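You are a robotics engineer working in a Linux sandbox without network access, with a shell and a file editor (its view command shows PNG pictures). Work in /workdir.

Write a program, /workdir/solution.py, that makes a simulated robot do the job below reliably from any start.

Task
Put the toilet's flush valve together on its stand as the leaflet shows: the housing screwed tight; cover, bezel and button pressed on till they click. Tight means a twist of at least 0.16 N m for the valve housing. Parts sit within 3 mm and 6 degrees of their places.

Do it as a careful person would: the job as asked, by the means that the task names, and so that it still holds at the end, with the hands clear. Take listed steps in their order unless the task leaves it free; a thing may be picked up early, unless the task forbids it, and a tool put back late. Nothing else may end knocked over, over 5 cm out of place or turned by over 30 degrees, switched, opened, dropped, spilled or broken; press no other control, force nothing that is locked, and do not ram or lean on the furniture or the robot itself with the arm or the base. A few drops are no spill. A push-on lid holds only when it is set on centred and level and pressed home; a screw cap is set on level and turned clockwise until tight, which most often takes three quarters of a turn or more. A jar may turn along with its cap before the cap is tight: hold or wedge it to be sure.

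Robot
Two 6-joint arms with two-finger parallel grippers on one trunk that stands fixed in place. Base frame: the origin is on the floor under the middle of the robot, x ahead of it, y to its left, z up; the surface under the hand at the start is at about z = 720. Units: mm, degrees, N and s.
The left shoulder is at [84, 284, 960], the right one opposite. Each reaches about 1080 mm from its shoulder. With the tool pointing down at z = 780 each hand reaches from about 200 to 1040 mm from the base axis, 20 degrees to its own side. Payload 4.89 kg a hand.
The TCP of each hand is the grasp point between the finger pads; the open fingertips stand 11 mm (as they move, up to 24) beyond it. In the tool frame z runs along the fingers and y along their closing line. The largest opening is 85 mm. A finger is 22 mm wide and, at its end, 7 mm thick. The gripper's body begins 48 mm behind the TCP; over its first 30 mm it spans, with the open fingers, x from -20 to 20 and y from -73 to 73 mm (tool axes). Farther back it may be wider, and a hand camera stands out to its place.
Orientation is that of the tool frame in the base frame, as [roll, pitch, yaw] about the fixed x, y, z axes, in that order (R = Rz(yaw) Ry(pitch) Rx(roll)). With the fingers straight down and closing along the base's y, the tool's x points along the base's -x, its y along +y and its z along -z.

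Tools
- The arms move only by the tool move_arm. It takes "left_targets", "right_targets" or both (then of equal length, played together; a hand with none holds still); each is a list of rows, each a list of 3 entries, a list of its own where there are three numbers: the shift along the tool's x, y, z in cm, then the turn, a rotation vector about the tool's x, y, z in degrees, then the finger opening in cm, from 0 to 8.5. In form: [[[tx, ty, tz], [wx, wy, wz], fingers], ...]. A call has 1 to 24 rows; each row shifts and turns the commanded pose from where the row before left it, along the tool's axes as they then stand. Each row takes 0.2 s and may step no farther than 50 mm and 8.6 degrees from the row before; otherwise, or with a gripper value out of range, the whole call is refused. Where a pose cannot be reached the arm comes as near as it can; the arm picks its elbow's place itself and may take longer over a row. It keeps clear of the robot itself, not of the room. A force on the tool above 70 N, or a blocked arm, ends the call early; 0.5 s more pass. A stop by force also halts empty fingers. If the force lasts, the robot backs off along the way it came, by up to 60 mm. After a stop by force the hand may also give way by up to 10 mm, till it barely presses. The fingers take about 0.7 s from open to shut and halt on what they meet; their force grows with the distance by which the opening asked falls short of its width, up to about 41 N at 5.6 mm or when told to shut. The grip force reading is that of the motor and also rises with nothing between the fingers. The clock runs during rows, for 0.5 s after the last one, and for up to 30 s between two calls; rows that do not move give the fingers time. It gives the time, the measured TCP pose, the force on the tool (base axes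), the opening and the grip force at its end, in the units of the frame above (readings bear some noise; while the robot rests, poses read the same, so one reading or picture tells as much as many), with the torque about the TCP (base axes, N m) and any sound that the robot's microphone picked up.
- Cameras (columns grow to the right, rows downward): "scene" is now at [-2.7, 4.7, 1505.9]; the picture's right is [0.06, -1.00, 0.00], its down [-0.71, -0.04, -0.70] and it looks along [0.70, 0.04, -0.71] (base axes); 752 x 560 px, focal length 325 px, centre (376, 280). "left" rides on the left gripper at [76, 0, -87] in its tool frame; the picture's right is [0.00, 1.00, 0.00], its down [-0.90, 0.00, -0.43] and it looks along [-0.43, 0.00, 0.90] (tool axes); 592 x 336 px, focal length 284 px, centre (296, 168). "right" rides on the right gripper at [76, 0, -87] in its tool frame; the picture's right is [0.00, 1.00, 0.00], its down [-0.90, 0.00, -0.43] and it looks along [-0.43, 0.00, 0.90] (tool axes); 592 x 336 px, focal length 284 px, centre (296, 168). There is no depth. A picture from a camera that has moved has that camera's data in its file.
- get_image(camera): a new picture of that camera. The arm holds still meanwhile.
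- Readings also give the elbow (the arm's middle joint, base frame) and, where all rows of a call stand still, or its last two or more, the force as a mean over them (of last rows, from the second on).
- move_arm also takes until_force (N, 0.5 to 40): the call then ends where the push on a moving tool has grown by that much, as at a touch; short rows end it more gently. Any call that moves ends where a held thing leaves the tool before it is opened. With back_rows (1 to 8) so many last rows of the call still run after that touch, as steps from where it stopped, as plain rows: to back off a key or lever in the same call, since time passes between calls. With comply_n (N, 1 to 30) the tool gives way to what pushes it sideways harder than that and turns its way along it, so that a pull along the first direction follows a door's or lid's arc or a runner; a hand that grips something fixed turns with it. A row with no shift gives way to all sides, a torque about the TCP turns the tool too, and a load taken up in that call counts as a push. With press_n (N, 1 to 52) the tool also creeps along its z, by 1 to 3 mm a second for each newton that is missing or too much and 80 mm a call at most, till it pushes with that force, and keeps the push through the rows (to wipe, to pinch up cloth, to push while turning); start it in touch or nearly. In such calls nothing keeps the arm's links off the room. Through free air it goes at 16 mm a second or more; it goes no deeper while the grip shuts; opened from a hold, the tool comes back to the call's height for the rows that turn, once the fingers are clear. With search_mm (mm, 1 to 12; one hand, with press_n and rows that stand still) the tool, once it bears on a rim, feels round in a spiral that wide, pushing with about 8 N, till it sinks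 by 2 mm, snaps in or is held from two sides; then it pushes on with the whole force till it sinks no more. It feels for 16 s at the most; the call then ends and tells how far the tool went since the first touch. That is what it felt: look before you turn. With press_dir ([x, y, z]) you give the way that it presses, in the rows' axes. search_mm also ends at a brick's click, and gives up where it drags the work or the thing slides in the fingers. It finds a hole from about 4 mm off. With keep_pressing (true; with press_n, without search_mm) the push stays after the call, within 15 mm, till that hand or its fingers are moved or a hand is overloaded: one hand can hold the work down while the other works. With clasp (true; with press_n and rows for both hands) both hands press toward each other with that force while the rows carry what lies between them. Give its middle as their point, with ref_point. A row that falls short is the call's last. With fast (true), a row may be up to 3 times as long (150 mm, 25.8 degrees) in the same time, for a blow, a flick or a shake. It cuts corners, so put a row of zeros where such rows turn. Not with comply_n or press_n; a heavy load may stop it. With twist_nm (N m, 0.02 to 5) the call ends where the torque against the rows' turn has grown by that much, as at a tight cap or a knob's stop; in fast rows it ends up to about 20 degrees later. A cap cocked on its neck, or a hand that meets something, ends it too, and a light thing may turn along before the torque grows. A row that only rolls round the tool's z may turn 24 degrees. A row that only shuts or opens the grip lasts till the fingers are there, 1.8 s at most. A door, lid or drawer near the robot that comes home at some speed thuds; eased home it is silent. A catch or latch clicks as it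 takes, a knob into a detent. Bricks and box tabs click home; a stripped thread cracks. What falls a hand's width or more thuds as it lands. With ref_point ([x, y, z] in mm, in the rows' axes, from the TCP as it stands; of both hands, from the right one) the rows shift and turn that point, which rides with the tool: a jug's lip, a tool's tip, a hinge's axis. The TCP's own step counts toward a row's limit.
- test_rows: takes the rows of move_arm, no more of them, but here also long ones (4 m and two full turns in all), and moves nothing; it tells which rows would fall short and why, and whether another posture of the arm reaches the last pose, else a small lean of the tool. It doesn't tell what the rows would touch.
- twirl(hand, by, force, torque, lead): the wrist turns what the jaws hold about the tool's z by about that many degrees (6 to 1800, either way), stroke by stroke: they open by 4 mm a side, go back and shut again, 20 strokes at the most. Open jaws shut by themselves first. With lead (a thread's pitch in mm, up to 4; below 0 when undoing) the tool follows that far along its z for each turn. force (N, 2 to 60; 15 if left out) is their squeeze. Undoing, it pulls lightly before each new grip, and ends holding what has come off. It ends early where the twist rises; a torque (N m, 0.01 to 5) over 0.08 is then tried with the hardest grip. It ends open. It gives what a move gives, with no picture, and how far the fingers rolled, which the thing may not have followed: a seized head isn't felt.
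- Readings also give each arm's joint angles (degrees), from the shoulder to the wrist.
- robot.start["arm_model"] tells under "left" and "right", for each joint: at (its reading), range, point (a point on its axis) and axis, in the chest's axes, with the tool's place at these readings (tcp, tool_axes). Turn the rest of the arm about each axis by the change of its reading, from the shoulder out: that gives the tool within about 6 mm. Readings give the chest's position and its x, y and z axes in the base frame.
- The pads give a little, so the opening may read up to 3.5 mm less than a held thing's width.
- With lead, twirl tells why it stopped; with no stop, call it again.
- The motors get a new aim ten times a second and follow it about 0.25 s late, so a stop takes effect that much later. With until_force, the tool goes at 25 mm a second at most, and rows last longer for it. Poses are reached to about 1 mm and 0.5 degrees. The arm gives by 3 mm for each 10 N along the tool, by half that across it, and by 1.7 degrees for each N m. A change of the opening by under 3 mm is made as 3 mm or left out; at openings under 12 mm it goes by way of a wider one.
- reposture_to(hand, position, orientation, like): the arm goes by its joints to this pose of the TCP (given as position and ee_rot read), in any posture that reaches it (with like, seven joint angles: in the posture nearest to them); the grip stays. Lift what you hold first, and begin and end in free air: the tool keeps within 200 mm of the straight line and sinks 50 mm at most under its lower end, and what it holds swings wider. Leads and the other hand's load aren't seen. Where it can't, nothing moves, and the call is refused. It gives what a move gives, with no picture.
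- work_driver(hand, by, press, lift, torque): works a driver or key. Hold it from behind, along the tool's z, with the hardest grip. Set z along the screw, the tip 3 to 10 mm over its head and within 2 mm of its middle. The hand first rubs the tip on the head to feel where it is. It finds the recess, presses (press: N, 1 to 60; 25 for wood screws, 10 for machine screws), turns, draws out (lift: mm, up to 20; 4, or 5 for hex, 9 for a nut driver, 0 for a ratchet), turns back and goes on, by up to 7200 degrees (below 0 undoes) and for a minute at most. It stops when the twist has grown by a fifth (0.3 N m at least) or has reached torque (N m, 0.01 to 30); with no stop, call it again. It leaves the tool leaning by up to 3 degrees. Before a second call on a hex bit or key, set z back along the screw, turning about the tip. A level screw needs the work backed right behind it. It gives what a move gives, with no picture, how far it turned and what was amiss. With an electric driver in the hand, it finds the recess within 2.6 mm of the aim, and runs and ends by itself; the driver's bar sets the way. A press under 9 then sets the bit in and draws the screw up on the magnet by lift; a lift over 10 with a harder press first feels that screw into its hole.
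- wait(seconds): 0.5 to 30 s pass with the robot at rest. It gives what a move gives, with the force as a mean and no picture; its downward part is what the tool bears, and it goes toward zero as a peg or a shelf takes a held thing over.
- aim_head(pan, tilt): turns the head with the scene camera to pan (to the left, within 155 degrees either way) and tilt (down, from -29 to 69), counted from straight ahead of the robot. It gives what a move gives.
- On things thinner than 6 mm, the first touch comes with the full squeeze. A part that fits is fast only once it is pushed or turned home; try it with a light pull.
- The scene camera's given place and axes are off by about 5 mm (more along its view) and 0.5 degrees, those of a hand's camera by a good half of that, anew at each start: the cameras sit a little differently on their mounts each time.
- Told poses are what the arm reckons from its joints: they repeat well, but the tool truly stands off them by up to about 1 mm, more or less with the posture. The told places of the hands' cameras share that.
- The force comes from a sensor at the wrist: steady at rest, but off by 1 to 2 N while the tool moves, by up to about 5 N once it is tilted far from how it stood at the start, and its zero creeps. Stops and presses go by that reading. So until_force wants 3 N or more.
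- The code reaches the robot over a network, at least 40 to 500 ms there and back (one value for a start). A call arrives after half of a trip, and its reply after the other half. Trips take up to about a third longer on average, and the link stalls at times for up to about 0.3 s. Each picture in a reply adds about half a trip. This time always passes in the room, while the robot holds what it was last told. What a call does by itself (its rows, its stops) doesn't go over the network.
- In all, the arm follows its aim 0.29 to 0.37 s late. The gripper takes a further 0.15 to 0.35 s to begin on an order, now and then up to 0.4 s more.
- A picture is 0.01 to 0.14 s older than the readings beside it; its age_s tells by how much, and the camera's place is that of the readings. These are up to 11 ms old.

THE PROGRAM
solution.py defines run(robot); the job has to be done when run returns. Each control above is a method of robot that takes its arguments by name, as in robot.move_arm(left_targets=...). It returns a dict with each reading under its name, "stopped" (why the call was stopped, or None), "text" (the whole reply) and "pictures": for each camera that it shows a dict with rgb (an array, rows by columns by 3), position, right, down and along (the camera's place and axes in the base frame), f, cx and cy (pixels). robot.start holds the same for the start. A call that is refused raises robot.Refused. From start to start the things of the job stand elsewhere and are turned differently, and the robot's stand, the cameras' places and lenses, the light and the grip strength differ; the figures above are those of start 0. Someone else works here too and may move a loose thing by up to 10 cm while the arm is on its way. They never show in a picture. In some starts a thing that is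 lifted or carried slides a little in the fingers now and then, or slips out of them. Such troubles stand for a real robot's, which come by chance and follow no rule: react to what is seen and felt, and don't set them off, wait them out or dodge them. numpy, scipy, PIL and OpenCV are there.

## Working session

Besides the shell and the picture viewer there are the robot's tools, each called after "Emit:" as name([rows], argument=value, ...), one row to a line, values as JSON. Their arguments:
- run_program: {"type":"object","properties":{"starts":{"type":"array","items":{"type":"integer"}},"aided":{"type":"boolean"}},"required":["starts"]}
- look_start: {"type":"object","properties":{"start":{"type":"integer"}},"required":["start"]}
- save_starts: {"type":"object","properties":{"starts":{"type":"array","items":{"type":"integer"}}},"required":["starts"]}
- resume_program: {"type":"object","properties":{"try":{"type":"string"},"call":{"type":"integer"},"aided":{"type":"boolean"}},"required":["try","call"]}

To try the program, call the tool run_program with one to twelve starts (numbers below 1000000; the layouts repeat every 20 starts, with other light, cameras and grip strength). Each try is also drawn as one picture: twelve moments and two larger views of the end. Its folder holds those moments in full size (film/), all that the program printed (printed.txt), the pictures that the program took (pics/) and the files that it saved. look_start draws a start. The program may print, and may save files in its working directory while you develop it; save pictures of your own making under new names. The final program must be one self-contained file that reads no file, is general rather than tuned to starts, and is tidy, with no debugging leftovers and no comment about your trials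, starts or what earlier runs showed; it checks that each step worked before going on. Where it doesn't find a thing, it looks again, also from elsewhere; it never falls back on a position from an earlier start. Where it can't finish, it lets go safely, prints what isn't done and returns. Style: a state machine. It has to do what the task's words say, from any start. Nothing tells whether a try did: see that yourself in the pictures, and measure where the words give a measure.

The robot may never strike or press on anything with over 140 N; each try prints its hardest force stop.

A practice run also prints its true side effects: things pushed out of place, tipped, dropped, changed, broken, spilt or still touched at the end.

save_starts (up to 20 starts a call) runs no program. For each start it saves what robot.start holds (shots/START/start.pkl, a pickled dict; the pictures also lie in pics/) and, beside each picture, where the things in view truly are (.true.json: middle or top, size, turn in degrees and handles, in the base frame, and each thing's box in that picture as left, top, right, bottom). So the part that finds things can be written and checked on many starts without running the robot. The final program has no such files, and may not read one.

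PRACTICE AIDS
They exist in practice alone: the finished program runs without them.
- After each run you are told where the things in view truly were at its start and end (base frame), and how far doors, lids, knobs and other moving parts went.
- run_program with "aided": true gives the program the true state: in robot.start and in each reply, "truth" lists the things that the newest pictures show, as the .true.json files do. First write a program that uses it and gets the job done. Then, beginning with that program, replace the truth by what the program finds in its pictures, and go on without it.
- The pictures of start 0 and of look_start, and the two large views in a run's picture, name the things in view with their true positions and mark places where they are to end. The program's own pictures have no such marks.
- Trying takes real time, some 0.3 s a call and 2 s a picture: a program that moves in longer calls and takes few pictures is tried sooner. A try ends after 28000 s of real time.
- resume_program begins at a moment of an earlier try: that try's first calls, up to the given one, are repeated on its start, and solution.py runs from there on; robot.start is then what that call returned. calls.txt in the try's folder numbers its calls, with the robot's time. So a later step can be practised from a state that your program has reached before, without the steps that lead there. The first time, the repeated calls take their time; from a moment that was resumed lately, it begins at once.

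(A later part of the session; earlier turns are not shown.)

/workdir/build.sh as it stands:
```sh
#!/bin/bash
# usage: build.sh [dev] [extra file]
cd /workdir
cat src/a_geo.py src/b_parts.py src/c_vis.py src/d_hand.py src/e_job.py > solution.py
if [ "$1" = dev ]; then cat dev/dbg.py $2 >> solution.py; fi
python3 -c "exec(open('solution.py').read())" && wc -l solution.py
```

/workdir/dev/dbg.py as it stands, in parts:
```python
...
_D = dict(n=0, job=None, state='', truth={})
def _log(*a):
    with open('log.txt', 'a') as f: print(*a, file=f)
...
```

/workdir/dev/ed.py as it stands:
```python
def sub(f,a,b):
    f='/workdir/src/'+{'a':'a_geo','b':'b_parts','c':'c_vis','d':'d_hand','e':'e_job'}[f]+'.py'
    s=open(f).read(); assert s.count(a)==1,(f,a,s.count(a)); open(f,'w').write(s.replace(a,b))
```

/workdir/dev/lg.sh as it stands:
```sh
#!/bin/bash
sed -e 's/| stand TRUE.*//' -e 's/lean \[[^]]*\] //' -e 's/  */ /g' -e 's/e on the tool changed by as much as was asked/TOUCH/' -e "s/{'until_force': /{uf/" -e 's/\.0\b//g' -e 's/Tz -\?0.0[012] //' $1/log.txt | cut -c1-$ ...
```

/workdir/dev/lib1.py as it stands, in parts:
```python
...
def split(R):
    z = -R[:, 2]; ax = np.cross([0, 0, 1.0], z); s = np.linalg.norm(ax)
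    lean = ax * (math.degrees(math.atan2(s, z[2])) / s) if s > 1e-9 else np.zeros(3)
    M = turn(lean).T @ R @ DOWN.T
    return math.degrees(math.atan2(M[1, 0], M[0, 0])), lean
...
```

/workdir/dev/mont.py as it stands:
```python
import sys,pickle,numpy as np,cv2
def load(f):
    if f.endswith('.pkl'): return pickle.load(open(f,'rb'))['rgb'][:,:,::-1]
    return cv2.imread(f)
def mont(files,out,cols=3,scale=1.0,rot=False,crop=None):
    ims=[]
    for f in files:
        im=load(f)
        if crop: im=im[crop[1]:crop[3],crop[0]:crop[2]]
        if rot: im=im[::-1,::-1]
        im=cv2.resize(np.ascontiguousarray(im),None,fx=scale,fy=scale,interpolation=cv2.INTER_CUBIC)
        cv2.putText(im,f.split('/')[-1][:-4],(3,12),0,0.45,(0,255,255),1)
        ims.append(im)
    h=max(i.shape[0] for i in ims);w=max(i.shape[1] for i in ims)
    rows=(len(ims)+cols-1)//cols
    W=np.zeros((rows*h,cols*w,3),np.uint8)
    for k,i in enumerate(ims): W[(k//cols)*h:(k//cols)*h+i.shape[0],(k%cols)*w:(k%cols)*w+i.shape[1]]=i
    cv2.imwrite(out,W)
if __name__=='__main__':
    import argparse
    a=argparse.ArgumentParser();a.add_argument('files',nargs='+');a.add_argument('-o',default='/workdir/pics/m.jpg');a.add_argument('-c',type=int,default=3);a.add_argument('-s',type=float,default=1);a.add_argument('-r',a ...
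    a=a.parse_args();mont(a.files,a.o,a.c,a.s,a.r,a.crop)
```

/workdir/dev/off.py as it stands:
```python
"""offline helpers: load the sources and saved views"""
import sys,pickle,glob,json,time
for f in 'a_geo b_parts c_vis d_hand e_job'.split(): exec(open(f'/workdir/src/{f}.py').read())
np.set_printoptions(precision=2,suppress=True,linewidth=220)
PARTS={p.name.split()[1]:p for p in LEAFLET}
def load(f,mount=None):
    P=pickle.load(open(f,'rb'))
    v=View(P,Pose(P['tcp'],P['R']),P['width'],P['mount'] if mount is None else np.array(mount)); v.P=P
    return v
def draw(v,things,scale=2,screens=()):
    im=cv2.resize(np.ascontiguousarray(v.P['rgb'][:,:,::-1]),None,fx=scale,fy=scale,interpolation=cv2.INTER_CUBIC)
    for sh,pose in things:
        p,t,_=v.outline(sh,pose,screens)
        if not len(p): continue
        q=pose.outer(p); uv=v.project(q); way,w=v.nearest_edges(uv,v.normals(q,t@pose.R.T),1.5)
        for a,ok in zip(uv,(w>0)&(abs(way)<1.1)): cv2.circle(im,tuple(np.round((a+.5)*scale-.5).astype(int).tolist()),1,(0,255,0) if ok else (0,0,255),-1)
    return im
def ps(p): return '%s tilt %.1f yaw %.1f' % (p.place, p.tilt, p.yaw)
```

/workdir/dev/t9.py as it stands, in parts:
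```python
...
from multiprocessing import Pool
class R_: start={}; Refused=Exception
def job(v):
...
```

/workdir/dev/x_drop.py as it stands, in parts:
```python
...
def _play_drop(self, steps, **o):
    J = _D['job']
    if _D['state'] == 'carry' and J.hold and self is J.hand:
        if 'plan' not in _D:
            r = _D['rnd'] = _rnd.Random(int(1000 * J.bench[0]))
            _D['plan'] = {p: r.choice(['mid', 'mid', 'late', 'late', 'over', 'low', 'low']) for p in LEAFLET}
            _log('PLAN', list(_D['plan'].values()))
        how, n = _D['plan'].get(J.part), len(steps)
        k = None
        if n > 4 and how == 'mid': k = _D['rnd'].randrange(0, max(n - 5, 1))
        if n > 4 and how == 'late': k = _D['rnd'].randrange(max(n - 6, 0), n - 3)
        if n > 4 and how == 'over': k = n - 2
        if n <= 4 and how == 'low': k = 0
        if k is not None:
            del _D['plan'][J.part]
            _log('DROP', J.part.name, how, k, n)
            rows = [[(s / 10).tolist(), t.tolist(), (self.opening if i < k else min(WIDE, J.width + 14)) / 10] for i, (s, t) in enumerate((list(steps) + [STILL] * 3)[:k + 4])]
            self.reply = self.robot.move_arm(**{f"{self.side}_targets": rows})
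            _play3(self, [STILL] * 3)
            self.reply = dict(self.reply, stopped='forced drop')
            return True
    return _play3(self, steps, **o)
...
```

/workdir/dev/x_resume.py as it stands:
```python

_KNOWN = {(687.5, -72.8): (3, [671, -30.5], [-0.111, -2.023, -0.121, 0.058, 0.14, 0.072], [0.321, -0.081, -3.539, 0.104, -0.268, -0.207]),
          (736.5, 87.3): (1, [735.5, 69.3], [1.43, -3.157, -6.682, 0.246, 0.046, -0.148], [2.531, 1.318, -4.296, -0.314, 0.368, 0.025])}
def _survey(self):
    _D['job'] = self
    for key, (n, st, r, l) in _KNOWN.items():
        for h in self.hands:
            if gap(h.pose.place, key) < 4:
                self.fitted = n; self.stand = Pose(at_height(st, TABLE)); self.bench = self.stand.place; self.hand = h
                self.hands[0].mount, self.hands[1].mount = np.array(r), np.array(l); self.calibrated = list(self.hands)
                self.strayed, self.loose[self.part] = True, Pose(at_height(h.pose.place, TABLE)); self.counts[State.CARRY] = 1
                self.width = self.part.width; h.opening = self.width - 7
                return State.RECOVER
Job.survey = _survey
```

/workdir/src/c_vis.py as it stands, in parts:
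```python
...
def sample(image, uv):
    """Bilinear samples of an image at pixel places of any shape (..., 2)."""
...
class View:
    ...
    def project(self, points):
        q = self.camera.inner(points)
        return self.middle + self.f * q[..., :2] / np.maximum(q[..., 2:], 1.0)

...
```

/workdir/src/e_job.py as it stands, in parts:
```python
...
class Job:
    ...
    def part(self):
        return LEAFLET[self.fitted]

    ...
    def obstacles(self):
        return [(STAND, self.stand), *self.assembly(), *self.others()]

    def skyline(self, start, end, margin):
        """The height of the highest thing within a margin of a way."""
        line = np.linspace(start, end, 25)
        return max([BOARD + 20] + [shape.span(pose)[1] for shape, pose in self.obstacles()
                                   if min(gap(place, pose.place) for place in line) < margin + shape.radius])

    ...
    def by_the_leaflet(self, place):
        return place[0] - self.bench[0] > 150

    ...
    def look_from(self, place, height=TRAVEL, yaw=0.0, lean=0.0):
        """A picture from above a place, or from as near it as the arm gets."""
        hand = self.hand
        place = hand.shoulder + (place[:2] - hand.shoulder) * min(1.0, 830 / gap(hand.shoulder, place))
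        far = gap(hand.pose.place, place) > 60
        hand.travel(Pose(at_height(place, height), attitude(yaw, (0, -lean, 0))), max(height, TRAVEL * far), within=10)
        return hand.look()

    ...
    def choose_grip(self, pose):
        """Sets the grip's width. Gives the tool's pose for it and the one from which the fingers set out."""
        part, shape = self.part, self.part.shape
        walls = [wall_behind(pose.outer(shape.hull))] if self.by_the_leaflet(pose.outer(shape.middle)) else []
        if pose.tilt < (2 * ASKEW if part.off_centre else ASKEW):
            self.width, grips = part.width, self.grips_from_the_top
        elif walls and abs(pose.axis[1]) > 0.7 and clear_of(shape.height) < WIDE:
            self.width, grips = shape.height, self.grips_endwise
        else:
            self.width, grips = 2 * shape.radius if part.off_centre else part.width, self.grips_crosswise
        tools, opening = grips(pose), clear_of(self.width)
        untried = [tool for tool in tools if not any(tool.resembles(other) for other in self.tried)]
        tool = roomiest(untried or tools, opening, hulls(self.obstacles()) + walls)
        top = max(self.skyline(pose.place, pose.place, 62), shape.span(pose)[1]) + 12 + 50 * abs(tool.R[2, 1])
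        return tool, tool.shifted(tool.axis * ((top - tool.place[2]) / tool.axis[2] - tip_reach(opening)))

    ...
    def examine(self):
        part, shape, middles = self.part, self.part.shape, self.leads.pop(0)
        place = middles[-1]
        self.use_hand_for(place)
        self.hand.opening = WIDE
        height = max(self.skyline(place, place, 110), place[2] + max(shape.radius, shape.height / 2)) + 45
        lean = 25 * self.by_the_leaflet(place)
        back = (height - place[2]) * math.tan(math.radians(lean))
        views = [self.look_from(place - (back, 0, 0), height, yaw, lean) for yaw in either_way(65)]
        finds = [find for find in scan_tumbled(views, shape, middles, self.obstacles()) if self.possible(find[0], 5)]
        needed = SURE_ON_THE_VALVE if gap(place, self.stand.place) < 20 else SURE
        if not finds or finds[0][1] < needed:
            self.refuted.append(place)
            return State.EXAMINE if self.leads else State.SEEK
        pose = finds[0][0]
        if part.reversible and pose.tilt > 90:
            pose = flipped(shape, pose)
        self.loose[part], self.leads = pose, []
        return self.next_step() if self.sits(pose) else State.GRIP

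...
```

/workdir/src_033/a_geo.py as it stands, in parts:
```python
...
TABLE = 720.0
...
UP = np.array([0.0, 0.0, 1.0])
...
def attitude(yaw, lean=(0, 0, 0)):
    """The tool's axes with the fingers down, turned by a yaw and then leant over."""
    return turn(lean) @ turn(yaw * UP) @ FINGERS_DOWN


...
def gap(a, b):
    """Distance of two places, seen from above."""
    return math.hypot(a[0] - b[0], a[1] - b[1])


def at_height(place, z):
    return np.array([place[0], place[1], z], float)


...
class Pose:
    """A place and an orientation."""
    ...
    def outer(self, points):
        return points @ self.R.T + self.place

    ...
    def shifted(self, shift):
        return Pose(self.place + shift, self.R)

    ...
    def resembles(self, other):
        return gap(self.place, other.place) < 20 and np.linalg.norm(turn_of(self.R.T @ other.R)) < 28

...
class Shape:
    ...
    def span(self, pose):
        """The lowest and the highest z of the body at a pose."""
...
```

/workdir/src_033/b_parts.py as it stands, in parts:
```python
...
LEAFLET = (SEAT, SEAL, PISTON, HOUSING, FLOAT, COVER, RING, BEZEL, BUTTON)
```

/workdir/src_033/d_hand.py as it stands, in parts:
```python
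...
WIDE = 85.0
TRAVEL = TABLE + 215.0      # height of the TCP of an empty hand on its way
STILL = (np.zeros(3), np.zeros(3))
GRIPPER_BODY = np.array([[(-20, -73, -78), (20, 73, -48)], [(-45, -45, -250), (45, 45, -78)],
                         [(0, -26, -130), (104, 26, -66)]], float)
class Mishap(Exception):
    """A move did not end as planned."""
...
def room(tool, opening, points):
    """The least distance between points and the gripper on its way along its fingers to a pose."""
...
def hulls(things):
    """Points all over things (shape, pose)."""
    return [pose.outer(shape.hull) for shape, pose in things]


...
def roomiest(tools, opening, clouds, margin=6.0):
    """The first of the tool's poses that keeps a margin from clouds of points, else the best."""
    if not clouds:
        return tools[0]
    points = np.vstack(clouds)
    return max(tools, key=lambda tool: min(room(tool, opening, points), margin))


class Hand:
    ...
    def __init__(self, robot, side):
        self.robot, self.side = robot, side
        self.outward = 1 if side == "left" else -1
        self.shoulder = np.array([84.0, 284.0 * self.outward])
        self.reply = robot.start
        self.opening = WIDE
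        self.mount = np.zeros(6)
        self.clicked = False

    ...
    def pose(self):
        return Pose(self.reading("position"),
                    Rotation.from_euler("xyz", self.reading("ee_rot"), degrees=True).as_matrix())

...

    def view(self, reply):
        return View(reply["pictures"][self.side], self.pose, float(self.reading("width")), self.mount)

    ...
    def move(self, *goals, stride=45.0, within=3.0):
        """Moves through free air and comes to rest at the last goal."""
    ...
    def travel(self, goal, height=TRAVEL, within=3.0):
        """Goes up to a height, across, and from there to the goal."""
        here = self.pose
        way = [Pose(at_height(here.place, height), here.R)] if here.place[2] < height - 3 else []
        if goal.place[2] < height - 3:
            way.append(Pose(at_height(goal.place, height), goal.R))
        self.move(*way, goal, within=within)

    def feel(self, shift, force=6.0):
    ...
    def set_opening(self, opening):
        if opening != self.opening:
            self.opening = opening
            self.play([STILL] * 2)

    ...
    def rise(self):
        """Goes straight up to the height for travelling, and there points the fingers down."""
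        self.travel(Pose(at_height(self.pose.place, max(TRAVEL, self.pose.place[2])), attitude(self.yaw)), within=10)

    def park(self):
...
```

```bash
cd /workdir; cat > /tmp/e.py <<'E'
exec(open('/workdir/dev/ed.py').read())
sub('d','''STILL = (np.zeros(3), np.zeros(3))
''','''WRIST = 242.0               # how far the wrist lies behind the TCP
ARM = 905.0                 # how far it gets from the shoulder
STILL = (np.zeros(3), np.zeros(3))
''')
sub('d','''        self.shoulder = np.array([84.0, 284.0 * self.outward])
''','''        self.shoulder = np.add(robot.start["chest position"], robot.start["arm_model"][side]["point"][0])
''')
sub('d','''    def view(self, reply):
''','''    def reaches(self, pose):
        return np.linalg.norm(pose.outer(-WRIST * UP) - self.shoulder) < ARM

    def drawn_in(self, pose):
        """A pose, moved on its level toward the shoulder as far as the arm's length demands."""
        arm = pose.outer(-WRIST * UP) - self.shoulder
        share = math.sqrt(max(ARM ** 2 - arm[2] ** 2, 0)) / math.hypot(arm[0], arm[1])
        return pose.shifted(at_height(arm, 0) * min(share - 1, 0))

    def view(self, reply):
''')
sub('d','''        self.move(*way, goal, within=within)
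''','''        self.move(*map(self.drawn_in, way), goal, within=within)
''')
sub('d','''        """Goes straight up to the height for travelling, and there points the fingers down."""
        self.travel(Pose(at_height(self.pose.place, max(TRAVEL, self.pose.place[2])), attitude(self.yaw)), within=10)
''','''        """Goes up to the height for travelling, and there points the fingers down."""
        goal = Pose(at_height(self.pose.place, max(TRAVEL, self.pose.place[2])), attitude(self.yaw))
        self.travel(self.drawn_in(goal), within=10)
''')
sub('e','''        place = hand.shoulder + (place[:2] - hand.shoulder) * min(1.0, 830 / gap(hand.shoulder, place))
        far = gap(hand.pose.place, place) > 60
        hand.travel(Pose(at_height(place, height), attitude(yaw, (0, -lean, 0))), max(height, TRAVEL * far), within=10)
''','''        goal = hand.drawn_in(Pose(at_height(place, height), attitude(yaw, (0, -lean, 0))))
        far = gap(hand.pose.place, goal.place) > 60
        hand.travel(goal, max(height, TRAVEL * far), within=10)
''')
sub('e','''        untried = [tool for tool in tools if not any(tool.resembles(other) for other in self.tried)]
        tool = roomiest(untried or tools,''','''        feasible = [tool for tool in tools if all(self.hand.reaches(tool @ Pose(-back * UP)) for back in (0, 80))]
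        untried = [tool for tool in feasible if not any(tool.resembles(other) for other in self.tried)]
        tool = roomiest(untried or feasible or tools,''')
E
python3 /tmp/e.py; sed -i 's/^class R_: start={}; Refused=Exception/class R_: start=pickle.load(open("\/workdir\/shots\/0\/start.pkl","rb")); Refused=Exception/' dev/t9.py; ./build.sh dev dev/x_resume.py; awk 'length>120' src/*; grep -n shoulder src/* dev/dbg.py; cat dev/dbg.py | head -50
```

```text
1420 solution.py
src/d_hand.py:6:ARM = 905.0                 # how far it gets from the shoulder
src/d_hand.py:56:        self.shoulder = np.add(robot.start["chest position"], robot.start["arm_model"][side]["point"][0])
src/d_hand.py:79:        return np.linalg.norm(pose.outer(-WRIST * UP) - self.shoulder) < ARM
src/d_hand.py:82:        """A pose, moved on its level toward the shoulder as far as the arm's length demands."""
src/d_hand.py:83:        arm = pose.outer(-WRIST * UP) - self.shoulder
src/e_job.py:148:            return max(gap(hand.shoulder, place), gap(hand.shoulder, self.stand.place)) - 40 * (hand is self.hand)


# ======================================================================= DEV ONLY
import pickle as _pk
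np.set_printoptions(precision=2, suppress=True, linewidth=220)
_D = dict(n=0, job=None, state='', truth={})
def _log(*a):
    with open('log.txt', 'a') as f: print(*a, file=f)
def _truth(r):
    T = r.get('truth')
    if not T: return {}
    T = T['things'] if isinstance(T, dict) else T
    T = {t['name']: t for t in T}; _D['truth'].update(T); return T
def _tr(T, name):
    t = T.get(name)
    return '' if not t else 'TRUE %s yaw %s tilt %s z %s' % (t['centre'], t.get('yaw'), t.get('tilt'), t.get('foot_top_z'))
_play = Hand.play
def _play2(self, steps, **o):
    r = _play(self, steps, **o); R = self.reply; J = _D['job']
    yaw, lean = yaw_and_lean(self.pose.R)
    _log('   %6.1f %s n%d w%.0f %s -> %s yaw %.1f lean %s F %s Tz %.2f w %.1f' % (R['time_s'], self.side[0], len(steps), self.opening, o or '', self.pose.place, yaw, lean[:2].round(1), self.reading('ft_force'), self.reading('ft_torque')[2], self.reading('width')),
         (R['stopped'] or '').split(';')[0][-45:], R.get('heard') or '', _tr(_truth(R), J.part.name) if J.fitted < 9 else '')
    return r
Hand.play = _play2
_view = Hand.view
def _view2(self, reply):
    v = _view(self, reply); J = _D['job']; T = _truth(reply)
    name = 'v%03d_%s_%s' % (_D['n'], _D['state'], J.part.name.split()[1] if J.fitted < 9 else 'end'); _D['n'] += 1
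    P = dict(reply['pictures'][self.side]); P.update(tcp=self.pose.place, R=self.pose.R, width=float(self.reading('width')), mount=self.mount, side=self.side, truth=T, fitted=J.fitted,
        stand=J.stand and (J.stand.place, J.stand.R), hold=J.hold and (J.hold.place, J.hold.R), loose={p.name: (q.place, q.R) for p, q in J.loose.items()})
    _pk.dump(P, open(name + '.pkl', 'wb'))
    _log('   PIC', name, _tr(T, J.part.name) if J.fitted < 9 else '', '| stand', _tr(T, 'valve stand')[:40]); return v
Hand.view = _view2
def _ps(p): return '%s tilt %.1f yaw %.1f' % (p.place, p.tilt, p.yaw)
_names = {id(p.shape): p.name for p in LEAFLET}; 
_fit = fit
def fit(view, shape, *a):
    r = _fit(view, shape, *a); _D.setdefault('fits', []).append((shape, r)); return r
def _wrap(name, state):
    f = getattr(Job, name)
    def g(self, *a, **k):
        _D['job'] = self; n0 = len(_D.setdefault('fits', []))
        if state:
            _D['fits'] = []; n0 = 0
            _D['state'] = name; _log(name.upper(), self.part.name if self.fitted < 9 else '')
        r = f(self, *a, **k)
        best = lambda sh: max([x for s, x in _D['fits'][n0:] if s is sh] or [(Pose([0, 0, 0]), 0)], key=lambda x: x[1])
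        if name == 'spot_stand': _log('      stand', r, _ps(self.stand), '%.2f' % _D['fits'][-1][1][1])
        if name == 'regard_hold': _log('      hold', r, self.hold.place, 'axis', self.hold.axis, '%.2f' % best(self.part.shape)[1], 'world', _ps(self.hand.pose @ self.hold))
        if name == 'take_stock': _log('      stock', '; '.join('%s %s %.2f' % (p.name.split()[1], q.place.round(0), a[0].merit(p.shape, q)) for p, q in r.items()))
```

```bash
cd /workdir; cat > /tmp/e.py <<'E'
exec(open('/workdir/dev/ed.py').read())
sub('e','''        height = max(self.skyline(place, place, 110), place[2] + max(shape.radius, shape.height / 2)) + 45
        lean = 25 * self.by_the_leaflet(place)
''','''        lean = 25 * self.by_the_leaflet(place)
        height = 45 + max(self.skyline(place, place - (4 * lean, 0, 0), 110),
                          place[2] + max(shape.radius, shape.height / 2))
''')
E
python3 /tmp/e.py; cat > dev/x_far.py <<'E'

# puts some parts down between the stand and the leaflet, from a small height and at some tilt
import random as _rnd
_carry0 = Job.carry
def _carry_far(self):
    r = _D.setdefault('rnd', _rnd.Random(int(1000 * self.bench[0])))
    if 'plan' not in _D:
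        _D['plan'] = set(r.sample([p.name for p in LEAFLET], 5))
    if self.part.name in _D['plan']:
        _D['plan'].discard(self.part.name); _D['job'] = self
        h = self.hand
        place = self.bench + (r.uniform(150, 185), r.uniform(-50, 50), 0)
        R = attitude(r.choice([-80, 80]), (0, -r.choice([0, 30, 45]), 0))
        low = self.part.shape.span(Pose(np.zeros(3), R) @ self.hold)[0]
        tool = h.drawn_in(Pose(at_height(place, max(TABLE + 10 - low, TABLE + 55)), R))
        if room(tool, WIDE, np.vstack(hulls(self.obstacles()))) > 8:
            _log('DROP', self.part.name, 'far', 0, 0)
            h.travel(tool, 985)
            keep = h.opening
            h.set_opening(min(WIDE, self.width + 14)); h.move(tool.shifted(-60 * tool.axis)); h.rise(); h.set_opening(keep)
            raise Mishap('forced drop')
    return _carry0(self)
Job.carry = _carry_far
E
./build.sh dev dev/x_far.py
```

```text
1430 solution.py
```

Emit:
run_program(starts=[62,65,68,79], aided=true)

```text
start 62: the program ran to its end; ended at 614 s after 200 calls; force stops 0; side effects: none; picture: runs/037_start62/film.png
truly, at the start (base frame, mm): valve stand middle [735.0, 70.0, 732.0], turned -90.0 degrees; valve seat middle [825.0, 240.0, 752.0], turned -90.0 degrees; rubber seal middle [720.0, 240.0, 739.0], turned -90.0 degrees; valve piston middle [837.0, -90.0, 787.0], turned -90.0 degrees; valve float middle [825.0, 340.0, 744.0], turned -90.0 degrees; spacer ring middle [720.0, 340.0, 735.0], turned -90.0 degrees; valve housing middle [839.0, -214.0, 758.0], turned -90.0 degrees; valve cover middle [711.0, -214.0, 744.0], turned -90.0 degrees; button bezel middle [711.0, -86.0, 742.0], turned -90.0 degrees; flush button middle [775.0,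 -146.0, 738.0], turned -90.0 degrees; seal board middle [775.0, 290.0, 728.0], turned -90.0 degrees; housing board middle [775.0, -150.0, 734.0], turned -90.0 degrees
truly, at the end (base frame, mm): valve stand middle [735.0, 70.0, 732.0], turned -90.0 degrees; valve seat middle [825.0, 240.0, 752.0], turned -90.0 degrees; rubber seal middle [720.0, 240.0, 739.0], turned -90.0 degrees; valve piston middle [837.0, -90.0, 787.0], turned -90.0 degrees; valve float middle [825.0, 340.0, 744.0], turned -90.0 degrees; spacer ring middle [720.0, 340.0, 735.0], turned -90.0 degrees; valve housing middle [831.0, -184.0, 758.0], turned -89.0 degrees; valve cover middle [711.0, -214.0, 744.0], turned -90.0 degrees; button bezel middle [711.0, -86.0, 742.0], turned -90.0 degrees; flush button middle [775.0, -146.0, 738.0], turned -90.0 degrees; seal board middle [775.0, 290.0, 728.0], turned -90.0 degrees
Not done: valve seat, rubber seal, valve piston, valve housing, valve float, valve cover, spacer ring, button bezel, flush button

start 65: the program ran to its end; ended at 1672 s after 638 calls; force stops 0; side effects: none; picture: runs/037_start65/film.png
truly, at the start (base frame, mm): valve stand middle [735.0, 20.0, 732.0], turned -90.0 degrees; valve seat middle [825.0, 190.0, 752.0], turned -90.0 degrees; rubber seal middle [720.0, 190.0, 739.0], turned -90.0 degrees; valve piston middle [837.0, -140.0, 787.0], turned -90.0 degrees; valve float middle [825.0, 290.0, 744.0], turned -90.0 degrees; spacer ring middle [720.0, 290.0, 735.0], turned -90.0 degrees; valve housing middle [839.0, -264.0, 758.0], turned -90.0 degrees; valve cover middle [711.0, -264.0, 744.0], turned -90.0 degrees; button bezel middle [711.0, -136.0, 742.0], turned -90.0 degrees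; flush button middle [775.0, -196.0, 738.0], turned -90.0 degrees; housing board middle [775.0, -200.0, 734.0], turned -90.0 degrees; seal board middle [775.0, 240.0, 728.0], turned -90.0 degrees
truly, at the end (base frame, mm): valve stand middle [735.0, 20.0, 732.0], turned -90.0 degrees; valve seat middle [735.0, 20.0, 757.0], turned -92.0 degrees; spacer ring middle [736.0, 20.0, 852.0], turned -89.0 degrees; valve housing middle [735.0, 20.0, 793.0], turned 11.0 degrees; valve cover middle [735.0, 20.0, 831.0], turned -92.0 degrees; button bezel middle [736.0, 20.0, 879.0], turned -90.0 degrees; flush button middle [736.0, 20.0, 892.0], turned -89.0 degrees; seal board middle [775.0, 240.0, 728.0], turned -90.0 degrees; housing board middle [775.0, -200.0, 734.0], turned -90.0 degrees
truly, parts that move: alarm test button slides from 0 (shut) to 2 (open) mm: -0 at the start, -0 to -0 on the way, -0 at the end; alarm battery cover turns from 0 (shut) to 105 (open) degrees: -0 at the start, -0 to -0 on the way, -0 at the end
valve seat: fitted
carry: forced drop
rubber seal: slipped out of the fingers
rubber seal: fitted
carry: forced drop
valve piston: slipped out of the fingers
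set_down: stopped in row 5 (left hand): the held thing left the tool; the commanded pose is now the measured one
valve piston: slipped out of the fingers
valve piston: fitted
carry: forced drop
valve housing: slipped out of the fingers
valve housing: tight at 0.29 N m
valve housing: fitted
valve float: fitted
valve cover: clicked
valve cover: fitted
spacer ring: fitted
button bezel: clicked
button bezel: fitted
flush button: clicked
flush button: fitted
The flush valve is put together.

start 68: the program ran to its end; ended at 858 s after 365 calls; force stops 0; side effects: none; picture: runs/037_start68/film.png
truly, at the start (base frame, mm): valve stand middle [635.0, 120.0, 732.0], turned -90.0 degrees; valve seat middle [727.0, 294.0, 752.0], turned -89.0 degrees; rubber seal middle [622.0, 293.0, 739.0], turned -89.0 degrees; valve piston middle [737.0, -40.0, 787.0], turned -90.0 degrees; valve float middle [725.0, 394.0, 744.0], turned -89.0 degrees; spacer ring middle [620.0, 393.0, 735.0], turned -89.0 degrees; valve housing middle [739.0, -164.0, 758.0], turned -90.0 degrees; valve cover middle [611.0, -164.0, 744.0], turned -90.0 degrees; button bezel middle [611.0, -36.0, 742.0], turned -90.0 degrees; flush button middle [675.0, -96.0, 738.0], turned -90.0 degrees; seal board middle [676.0, 343.0, 728.0], turned -89.0 degrees; housing board middle [675.0, -100.0, 734.0], turned -90.0 degrees
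truly, at the end (base frame, mm): valve stand middle [635.0, 120.0, 732.0], turned -90.0 degrees; valve seat middle [635.0, 120.0, 757.0], turned 28.0 degrees; valve housing middle [635.0, 120.0, 793.0], turned 176.0 degrees; valve cover middle [635.0, 120.0, 831.0], turned -165.0 degrees; button bezel middle [636.0, 120.0, 879.0], turned 170.0 degrees; flush button middle [636.0, 120.0, 892.0], turned -91.0 degrees; seal board middle [676.0, 343.0, 728.0], turned -89.0 degrees
truly, parts that move: alarm battery cover turns from 0 (shut) to 105 (open) degrees: -0 at the start, -0 to -0 on the way, -0 at the end
carry: forced drop
valve seat: slipped out of the fingers
valve seat: fitted
rubber seal: fitted
valve piston: fitted
carry: forced drop
valve housing: slipped out of the fingers
valve housing: tight at 0.27 N m
valve housing: fitted
valve float: fitted
carry: forced drop
valve cover: slipped out of the fingers
carry: stopped in row 4 (left hand): the held thing left the tool; the commanded pose is now the measured one
valve cover: slipped out of the fingers
valve cover: clicked
valve cover: fitted
spacer ring: fitted
carry: forced drop
button bezel: slipped out of the fingers
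carry: stopped in row 9 (left hand): the held thing left the tool; the commanded pose is now the measured one
button bezel: slipped out of the fingers
button bezel: clicked
button bezel: fitted
flush button: clicked
flush button: fitted
The flush valve is put together.

start 79: the program ran to its end; ended at 707 s after 334 calls; force stops 0; side effects: none; picture: runs/037_start79/film.png
truly, at the start (base frame, mm): valve stand middle [685.0, -80.0, 732.0], turned -90.0 degrees; valve seat middle [775.0, 90.0, 752.0], turned -90.0 degrees; rubber seal middle [670.0, 90.0, 739.0], turned -90.0 degrees; valve piston middle [787.0, -240.0, 787.0], turned -90.0 degrees; valve float middle [775.0, 190.0, 744.0], turned -90.0 degrees; spacer ring middle [670.0, 190.0, 735.0], turned -90.0 degrees; valve housing middle [789.0, -364.0, 758.0], turned -90.0 degrees; valve cover middle [661.0, -364.0, 744.0], turned -90.0 degrees; button bezel middle [661.0, -236.0, 742.0], turned -90.0 degrees; flush button middle [725.0, -296.0, 738.0], turned -90.0 degrees; seal board middle [725.0, 140.0, 728.0], turned -90.0 degrees; housing board middle [725.0, -300.0, 734.0], turned -90.0 degrees; small towel middle [987.0, 385.0, 742.0], its own corners [[957.0, 383.0, 723.0], [871.0, 321.0, 751.0], [918.0, 346.0, 779.0], [1075.0, 513.0, 728.0]], 26% lying open
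truly, at the end (base frame, mm): valve stand middle [685.0, -80.0, 732.0], turned -90.0 degrees; valve seat middle [685.0, -80.0, 757.0], turned -92.0 degrees; valve piston middle [686.0, -80.0, 820.0], turned 80.0 degrees; spacer ring middle [685.0, -80.0, 852.0], turned -89.0 degrees; valve housing middle [685.0, -80.0, 793.0], turned 95.0 degrees; valve cover middle [685.0, -80.0, 831.0], turned -90.0 degrees; button bezel middle [686.0, -80.0, 879.0], turned -91.0 degrees; flush button middle [686.0, -80.0, 892.0], turned -90.0 degrees; housing board middle [725.0, -300.0, 734.0], turned -90.0 degrees; seal board middle [725.0, 140.0, 728.0], turned -90.0 degrees
valve seat: fitted
carry: forced drop
rubber seal: slipped out of the fingers
carry: stopped in row 2 (right hand): the held thing left the tool; the commanded pose is now the measured one
rubber seal: slipped out of the fingers
rubber seal: fitted
carry: forced drop
valve piston: slipped out of the fingers
valve piston: fitted
valve housing: tight at 0.29 N m
valve housing: fitted
carry: forced drop
valve float: slipped out of the fingers
valve float: fitted
valve cover: clicked
valve cover: fitted
spacer ring: fitted
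button bezel: clicked
button bezel: fitted
flush button: clicked
flush button: fitted
The flush valve is put together.
```

```bash
cd /workdir; python3 dev/seq.py runs/037_*; dev/lg.sh runs/037_start62 200 | head -90
```

```text
037_start62 614s maxF 2 seat:k | seat  k?XkXk?XkXk#
037_start65 1672s maxF 4 piston:c | seat  kskksGcIr? | seal far@(193,-24,722)t0 ksG!kXG!kXG!kXG!kXG!kXG!kXG!kXG!kXG!kXG!kXGcIr? | piston far@(151,-74,737)t98 ksG!kXGDXGcDXkXGDXG!kXkXk?XkXkXGDXGD!kXGDXGcIr? | housing far@(134,-32,749)t0 ksG!kXGDXGcIWr?
037_start68 858s maxF 3 bezel:D | seat far@(199,11,743)t0 ksG!kXGcIcIr? | housing far@(145,-9,749)t0 ksG!kXGcIWr? | cover far@(151,-18,735)t0 ksG!kXGc!kXGcIr?P | ring  kskksGcIr? | bezel far@(196,20,733)t0 ksG!kXGc!?XkXGDXGcIr?P
037_start79 706s maxF 4 seal:G | seal far@(198,5,722)t0 ksG!kXGc!kXGcIr? | piston far@(165,-4,737)t98 ksG!kXGDXGDXGcIr? | float far@(190,-30,735)t0 ksG!kXGcIr?
SURVEY valve seat
 PIC v000_survey_seat TRUE [825, 240, 752] yaw -90 tilt 0 z [729, 775] 
CALIBRATE valve seat
 3.2 l n6 w85 -> [519.8 459.6 960.1] yaw -0 F [ 0.7 -0.3 0.8] w 85.1 TRUE [825, 240, 752] yaw -90 tilt 0 z [729, 775]
 5.7 r n8 w85 -> [757.1 68.1 975.2] yaw -0 F [-0.2 0. -0.2] w 85.1 TRUE [825, 240, 752] yaw -90 tilt 0 z [729, 775]
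 PIC v001_calibrate_seat TRUE [825, 240, 752] yaw -90 tilt 0 z [729, 775] 
 stand True [737.21 68.21 720. ] tilt 0 yaw -0.2 0.85
 9.5 r n10 w85 -> [737.1 68.3 795.5] yaw 59.9 F [ 0.5 -0.2 0.5] w 85.1 TRUE [825, 240, 752] yaw -90 tilt 0 z [729, 775]
 PIC v002_calibrate_seat TRUE [825, 240, 752] yaw -90 tilt 0 z [729, 775] 
 12.7 r n10 w85 -> [737.6 68.3 794.9] yaw 0.2 F [0.3 0.3 0.5] w 85.1 TRUE [825, 240, 752] yaw -90 tilt 0 z [729, 775]
 PIC v003_calibrate_seat TRUE [825, 240, 752] yaw -90 tilt 0 z [729, 775] 
 15.9 r n10 w85 -> [737.7 68.3 794.5] yaw -60.2 F [ 0.6 0. -0.1] w 85.1 TRUE [825, 240, 752] yaw -90 tilt 0 z [729, 775]
 PIC v004_calibrate_seat TRUE [825, 240, 752] yaw -90 tilt 0 z [729, 775] 
 stand True [735.56 69.26 720. ] tilt 0 yaw -0.2 0.87
 stock cover [ 712. -216. 728.] 0.91; piston [838. -91. 731.] 0.89; float [826. 341. 727.] 0.87; ring [721. 340. 728.] 0.87; button [ 775. -146. 729.] 0.84; seal [720. 239. 737.] 0.82; housing [ 839. 
 mount [0.87, 1.121, -1.985, 0.185, 0.042, -0.086] [735.56 69.26 720. ] tilt 0 yaw -0.2
CALIBRATE valve seat
 26.1 r n18 w85 -> [ 520.3 -460.6 958.8] yaw 0.3 F [ 0.2 0.5 -0.6] w 85.1 TRUE [825, 240, 752] yaw -90 tilt 0 z [729, 775]
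 29.6 l n13 w85 -> [754.7 69.5 974.9] yaw -0 F [0.2 0.4 0.3] w 85.1 TRUE [825, 240, 752] yaw -90 tilt 0 z [729, 775]
 PIC v005_calibrate_seat TRUE [825, 240, 752] yaw -90 tilt 0 z [729, 775] 
 stand False [735.56 69.26 720. ] tilt 0 yaw -0.2 0.00
 31.9 l n4 w85 -> [656. 69.1 974.3] yaw -0 F [0.4 0.4 0.4] w 85.1 TRUE [825, 240, 752] yaw -90 tilt 0 z [729, 775]
 PIC v006_calibrate_seat TRUE [825, 240, 752] yaw -90 tilt 0 z [729, 775] 
 stand False [735.56 69.26 720. ] tilt 0 yaw -0.2 0.00
 34.6 l n5 w85 -> [806.3 68.9 974.7] yaw -0 F [ 0.1 -0.2 0.3] w 85.1 TRUE [825, 240, 752] yaw -90 tilt 0 z [729, 775]
 PIC v007_calibrate_seat TRUE [825, 240, 752] yaw -90 tilt 0 z [729, 775] 
 stand False [735.56 69.26 720. ] tilt 0 yaw -0.2 0.00
 37.2 l n5 w85 -> [695.3 189.7 975.1] yaw -0 F [ 0.4 -0.1 -0.3] w 85.1 TRUE [825, 240, 752] yaw -90 tilt 0 z [729, 775]
 PIC v008_calibrate_seat TRUE [825, 240, 752] yaw -90 tilt 0 z [729, 775] 
 stand False [735.56 69.26 720. ] tilt 0 yaw -0.2 0.00
 40.2 l n7 w85 -> [694.9 -51.2 975.4] yaw -0 F [0.2 0.4 0.5] w 85.1 TRUE [825, 240, 752] yaw -90 tilt 0 z [729, 775]
 PIC v009_calibrate_seat TRUE [825, 240, 752] yaw -90 tilt 0 z [729, 775] 
 stand True [735.36 69.8 720. ] tilt 0 yaw 0.2 0.91
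 44.9 l n14 w85 -> [735.5 69.9 795.1] yaw 59.8 F [-0.7 0.5 1.3] w 85.1 TRUE [825, 240, 752] yaw -90 tilt 0 z [729, 775]
 PIC v010_calibrate_seat TRUE [825, 240, 752] yaw -90 tilt 0 z [729, 775] 
 48.1 l n10 w85 -> [735.6 69.6 794.8] yaw 0.5 F [-0.3 0.6 0.9] w 85.1 TRUE [825, 240, 752] yaw -90 tilt 0 z [729, 775]
 PIC v011_calibrate_seat TRUE [825, 240, 752] yaw -90 tilt 0 z [729, 775] 
 51.3 l n10 w85 -> [735.7 69.7 794.8] yaw -60.4 F [-0.1 0.7 0.6] w 85.1 TRUE [825, 240, 752] yaw -90 tilt 0 z [729, 775]
 PIC v012_calibrate_seat TRUE [825, 240, 752] yaw -90 tilt 0 z [729, 775] 
 stand True [734.17 69.76 720. ] tilt 0 yaw 0.1 0.90
 stock button [ 775. -146. 729.] 0.88; seal [718. 239. 737.] 0.86; bezel [710. -86. 729.] 0.76; piston [837. -90. 731.] 0.71
 mount [-0.501, 0.399, -3.059, 0.006, 0.13, 0.214] [734.17 69.76 720. ] tilt 0 yaw 0.1
SEEK valve seat
 59.2 l n14 w85 -> [809. 239. 936.2] yaw 0.2 F [ 0.3 -0.1 0.8] w 85.1 TRUE [825, 240, 752] yaw -90 tilt 0 z [729, 775]
 PIC v013_seek_seat TRUE [825, 240, 752] yaw -90 tilt 0 z [729, 775] 
 stand False [734.17 69.76 720. ] tilt 0 yaw 0.1 0.00
 stock seal [719. 239. 737.] 0.95; float [824. 340. 728.] 0.86
 64 l n2 w85 -> [836.9 268.1 934.5] yaw 0.1 F [ 0. -1. 0.6] w 85.1 TRUE [825, 240, 752] yaw -90 tilt 0 z [729, 775]
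 PIC v014_seek_seat TRUE [825, 240, 752] yaw -90 tilt 0 z [729, 775] 
 stand False [734.17 69.76 720. ] tilt 0 yaw 0.1 0.00
 stock float [824. 339. 729.] 0.84
 68.9 l n4 w85 -> [716.8 267.7 935.2] yaw 0.1 F [ 0.4 -0.4 0.8] w 85.1 TRUE [825, 240, 752] yaw -90 tilt 0 z [729, 775]
 PIC v015_seek_seat TRUE [825, 240, 752] yaw -90 tilt 0 z [729, 775] 
 stand False [734.17 69.76 720. ] tilt 0 yaw 0.1 0.00
 stock seal [719. 240. 738.] 0.92; float [825. 340. 728.] 0.81
 74.6 l n7 w85 -> [835.9 67.7 935.6] yaw -0.4 F [1.2 0.4 1.5] w 85.1 TRUE [825, 240, 752] yaw -90 tilt 0 z [729, 775]
 PIC v016_seek_seat TRUE [825, 240, 752] yaw -90 tilt 0 z [729, 775] 
 stand False [734.17 69.76 720. ] tilt 0 yaw 0.1 0.00
 stock float [824. 341. 727.] 0.89
 79.6 l n4 w85 -> [717.3 68. 934.8] yaw 0.1 F [0.7 0.2 0.2] w 85.1 TRUE [825, 240, 752] yaw -90 tilt 0 z [729, 775]
 PIC v017_seek_seat TRUE [825, 240, 752] yaw -90 tilt 0 z [729, 775] 
 stand False [734.17 69.76 720. ] tilt 0 yaw 0.1 0.00
 stock seal [718. 239. 737.] 0.86
 85.2 l n7 w85 -> [597. 268.3 935.7] yaw 0.1 F [ 0.5 -0.7 0.4] w 85.1 TRUE [825, 240, 752] yaw -90 tilt 0 z [729, 775]
 PIC v018_seek_seat TRUE [825, 240, 752] yaw -90 tilt 0 z [729, 775] 
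 stand False [734.17 69.76 720. ] tilt 0 yaw 0.1 0.00
 stock seal [719. 240. 737.] 0.94; float [826. 341. 727.] 0.86
 91 l n8 w85 -> [837.6 467.9 935.7] yaw 0.1 F [-0.1 -0.3 1.1] w 85.1 TRUE [825, 240, 752] yaw -90 tilt 0 z [729, 775]
 PIC v019_seek_seat TRUE [825, 240, 752] yaw -90 tilt 0 z [729, 775] 
 stand False [734.17 69.76 720. ] tilt 0 yaw 0.1 0.00
 stock float [825. 339. 728.] 0.81
 96 l n4 w85 -> [717. 467.4 935.2] yaw 0.1 F [ 0. -0.1 0.2] w 85.1 TRUE [825, 240, 752] yaw -90 tilt 0 z [729, 775]
 PIC v020_seek_seat TRUE [825, 240, 752] yaw -90 tilt 0 z [729, 775] 
 stand False [734.17 69.76 720. ] tilt 0 yaw 0.1 0.00
 stock seal [719. 240. 738.] 0.90
 102.4 l n11 w85 -> [595.1 69.2 937.1] yaw -0.4 F [-0.2 0.4 0.1] w 85.1 TRUE [825, 240, 752] yaw -90 tilt 0 z [729, 775]
 PIC v021_seek_seat TRUE [825, 240, 752] yaw -90 tilt 0 z [729, 775] 
 stand False [734.17 69.76 720. ] tilt 0 yaw 0.1 0.00
 stock seal [719. 239. 737.] 0.85
 109 l n10 w85 -> [596.5 468.2 934.8] yaw -0.1 F [0.1 0. 0.4] w 85.1 TRUE [825, 240, 752] yaw -90 tilt 0 z [729, 775]
 PIC v022_seek_seat TRUE [825, 240, 752] yaw -90 tilt 0 z [729, 775] 
 stand False [734.17 69.76 720. ] tilt 0 yaw 0.1 0.00
 stock seal [720. 240. 737.] 0.89
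 115.8 l n7 w85 -> [478. 267.1 933.9] yaw 0 F [ 0.3 -0.9 0.6] w 85.1 TRUE [825, 240, 752] yaw -90 tilt 0 z [729, 775]
 PIC v023_seek_seat TRUE [825, 240, 752] yaw -90 tilt 0 z [729, 775] 
 stand False [734.17 69.76 720. ] tilt 0 yaw 0.1 0.00
 stock seal [718. 240. 737.] 0.82
 121.2 l n6 w85 -> [519.2 460.5 960.7] yaw -0.1 F [-0.2 0.3 0.9] w 85.1 TRUE [825, 240, 752] yaw -90 tilt 0 z [729, 775]
 124.6 r n12 w85 -> [ 838.6 -133. 937.3] yaw -0.4 F [ 0.1 -0.1 -0.6] w 85.1 TRUE [825, 240, 752] yaw -90 tilt 0 z [729, 775]
 PIC v024_seek_seat TRUE [825, 240, 752] yaw -90 tilt 0 z [729, 775] 
```

```bash
cd /workdir; R=runs/037_start62; python3 dev/mont.py $R/v001* $R/v005* $R/v009* $R/v011* $R/v013* $R/v017* -c 3 -s 0.85; cat > dev/t13.py <<'E'
exec(open('/workdir/dev/t9.py').read().split("def one")[0])
for f in sys.argv[1:]:
    v=load(f); rgb=v.P['rgb'].astype(np.float32)
    colour = cv2.GaussianBlur(rgb, (0, 0), 1.0) + 4.0
    g=(colour[..., 1] > colour[..., 0]) & (colour[..., 1] > 1.05 * colour[..., 2])
    ref=np.median(colour[g],0)
    def at(p): return sample(colour,v.project(np.array([p],float)))[0]
    def sh(c): l=np.log(c/ref); return np.array([l[0]-l[1],l[2]-l[1],l.mean()])
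    st=v.P['stand'][0]
    print(f[-24:],v.P['side'],'share %.2f'%g.mean(),'ref',ref,'mat',at(st+(-85,0,0)),sh(at(st+(-85,0,0))),'stand',sh(at(st+(-55,0,14))))
E
python3 dev/t13.py $R/v001* $R/v005* $R/v009* $R/v011* $R/v013* $R/v017*
```

```text
/v001_calibrate_seat.pkl right share 0.40 ref [100.73 117.5   90.32] mat [110.73 127.15 100.25] [0.02 0.03 0.09] stand [0.09 0.28 0.23]
/v005_calibrate_seat.pkl left share 0.00 ref [ 99.67 120.54  45.  ] mat [172.89 124.41  75.63] [0.52 0.49 0.37] stand [0.59 0.75 0.49]
/v009_calibrate_seat.pkl left share 0.00 ref [nan nan nan] mat [157.91 116.03  68.72] [nan nan nan] stand [nan nan nan]
/v011_calibrate_seat.pkl left share 0.00 ref [nan nan nan] mat [174.57 125.71  76.47] [nan nan nan] stand [nan nan nan]
art62/v013_seek_seat.pkl left share 0.00 ref [152.42 178.05  71.71] mat [0. 0. 0.] [ nan  nan -inf] stand [ nan  nan -inf]
art62/v017_seek_seat.pkl left share 0.00 ref [ 98.51 118.28  44.57] mat [173.77 126.51  75.61] [0.5  0.46 0.39] stand [0.55 0.78 0.34]
numpy/_core/fromnumeric.py:3860: RuntimeWarning: Mean of empty slice.
  return _methods._mean(a, axis=axis, dtype=dtype,
numpy/_core/_methods.py:136: RuntimeWarning: invalid value encountered in divide
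  ret = um.true_divide(
/workdir/dev/t13.py:8: RuntimeWarning: divide by zero encountered in log
  def sh(c): l=np.log(c/ref); return np.array([l[0]-l[1],l[2]-l[1],l.mean()])
/workdir/dev/t13.py:8: RuntimeWarning: invalid value encountered in scalar subtract
  def sh(c): l=np.log(c/ref); return np.array([l[0]-l[1],l[2]-l[1],l.mean()])
```

View /workdir/pics/m.jpg

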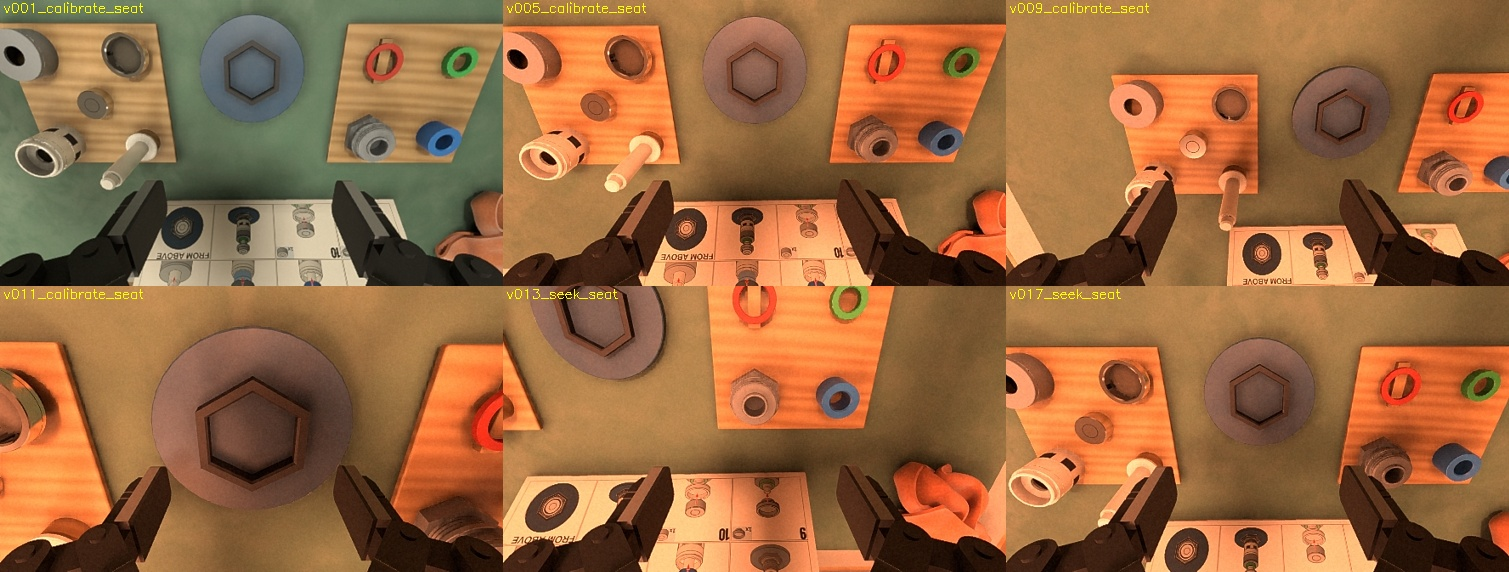

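Emit:
save_starts(starts=[200,201,202,203,204,205,206,207,208,209,210,211,212,213,214,215,216,217,218,219])

```text
shots/200: start.pkl, pics/000_scene.true.json, pics/000_right.true.json, pics/000_left.true.json
shots/201: start.pkl, pics/000_scene.true.json, pics/000_right.true.json, pics/000_left.true.json
shots/202: start.pkl, pics/000_scene.true.json, pics/000_right.true.json, pics/000_left.true.json
shots/203: start.pkl, pics/000_scene.true.json, pics/000_right.true.json, pics/000_left.true.json
shots/204: start.pkl, pics/000_scene.true.json, pics/000_right.true.json, pics/000_left.true.json
shots/205: start.pkl, pics/000_scene.true.json, pics/000_right.true.json, pics/000_left.true.json
shots/206: start.pkl, pics/000_scene.true.json, pics/000_right.true.json, pics/000_left.true.json
shots/207: start.pkl, pics/000_scene.true.json, pics/000_right.true.json, pics/000_left.true.json
shots/208: start.pkl, pics/000_scene.true.json, pics/000_right.true.json, pics/000_left.true.json
shots/209: start.pkl, pics/000_scene.true.json, pics/000_right.true.json, pics/000_left.true.json
shots/210: start.pkl, pics/000_scene.true.json, pics/000_right.true.json, pics/000_left.true.json
shots/211: start.pkl, pics/000_scene.true.json, pics/000_right.true.json, pics/000_left.true.json
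shots/212: start.pkl, pics/000_scene.true.json, pics/000_right.true.json, pics/000_left.true.json
shots/213: start.pkl, pics/000_scene.true.json, pics/000_right.true.json, pics/000_left.true.json
shots/214: start.pkl, pics/000_scene.true.json, pics/000_right.true.json, pics/000_left.true.json
shots/215: start.pkl, pics/000_scene.true.json, pics/000_right.true.json, pics/000_left.true.json
shots/216: start.pkl, pics/000_scene.true.json, pics/000_right.true.json, pics/000_left.true.json
shots/217: start.pkl, pics/000_scene.true.json, pics/000_right.true.json, pics/000_left.true.json
shots/218: start.pkl, pics/000_scene.true.json, pics/000_right.true.json, pics/000_left.true.json
shots/219: start.pkl, pics/000_scene.true.json, pics/000_right.true.json, pics/000_left.true.json
```

Emit:
save_starts(starts=[220,221,222,223,224,225,226,227,228,229,230,231,232,233,234,235,236,237,238,239])

```text
shots/220: start.pkl, pics/000_scene.true.json, pics/000_right.true.json, pics/000_left.true.json
shots/221: start.pkl, pics/000_scene.true.json, pics/000_right.true.json, pics/000_left.true.json
shots/222: start.pkl, pics/000_scene.true.json, pics/000_right.true.json, pics/000_left.true.json
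shots/223: start.pkl, pics/000_scene.true.json, pics/000_right.true.json, pics/000_left.true.json
shots/224: start.pkl, pics/000_scene.true.json, pics/000_right.true.json, pics/000_left.true.json
shots/225: start.pkl, pics/000_scene.true.json, pics/000_right.true.json, pics/000_left.true.json
shots/226: start.pkl, pics/000_scene.true.json, pics/000_right.true.json, pics/000_left.true.json
shots/227: start.pkl, pics/000_scene.true.json, pics/000_right.true.json, pics/000_left.true.json
shots/228: start.pkl, pics/000_scene.true.json, pics/000_right.true.json, pics/000_left.true.json
shots/229: start.pkl, pics/000_scene.true.json, pics/000_right.true.json, pics/000_left.true.json
shots/230: start.pkl, pics/000_scene.true.json, pics/000_right.true.json, pics/000_left.true.json
shots/231: start.pkl, pics/000_scene.true.json, pics/000_right.true.json, pics/000_left.true.json
shots/232: start.pkl, pics/000_scene.true.json, pics/000_right.true.json, pics/000_left.true.json
shots/233: start.pkl, pics/000_scene.true.json, pics/000_right.true.json, pics/000_left.true.json
shots/234: start.pkl, pics/000_scene.true.json, pics/000_right.true.json, pics/000_left.true.json
shots/235: start.pkl, pics/000_scene.true.json, pics/000_right.true.json, pics/000_left.true.json
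shots/236: start.pkl, pics/000_scene.true.json, pics/000_right.true.json, pics/000_left.true.json
shots/237: start.pkl, pics/000_scene.true.json, pics/000_right.true.json, pics/000_left.true.json
shots/238: start.pkl, pics/000_scene.true.json, pics/000_right.true.json, pics/000_left.true.json
shots/239: start.pkl, pics/000_scene.true.json, pics/000_right.true.json, pics/000_left.true.json
```

```bash
cd /workdir; ls shots | wc -l; cat > dev/sheet.py <<'E'
import sys,pickle,numpy as np,cv2
ims=[]
for k in range(int(sys.argv[1]),int(sys.argv[2])):
    s=pickle.load(open(f'/workdir/shots/{k}/start.pkl','rb'))
    for side in ('left','right'):
        im=cv2.resize(np.ascontiguousarray(s['pictures'][side]['rgb'][:,:,::-1]),(192,109),interpolation=cv2.INTER_AREA)
        cv2.putText(im,f'{k}{side[0]}',(2,11),0,0.4,(0,255,255)); ims.append(im)
while len(ims)%8: ims.append(0*ims[0])
cv2.imwrite('/workdir/pics/m.jpg',np.vstack([np.hstack(ims[i:i+8]) for i in range(0,len(ims),8)]))
E
python3 dev/sheet.py 200 240
```

```text
60
```

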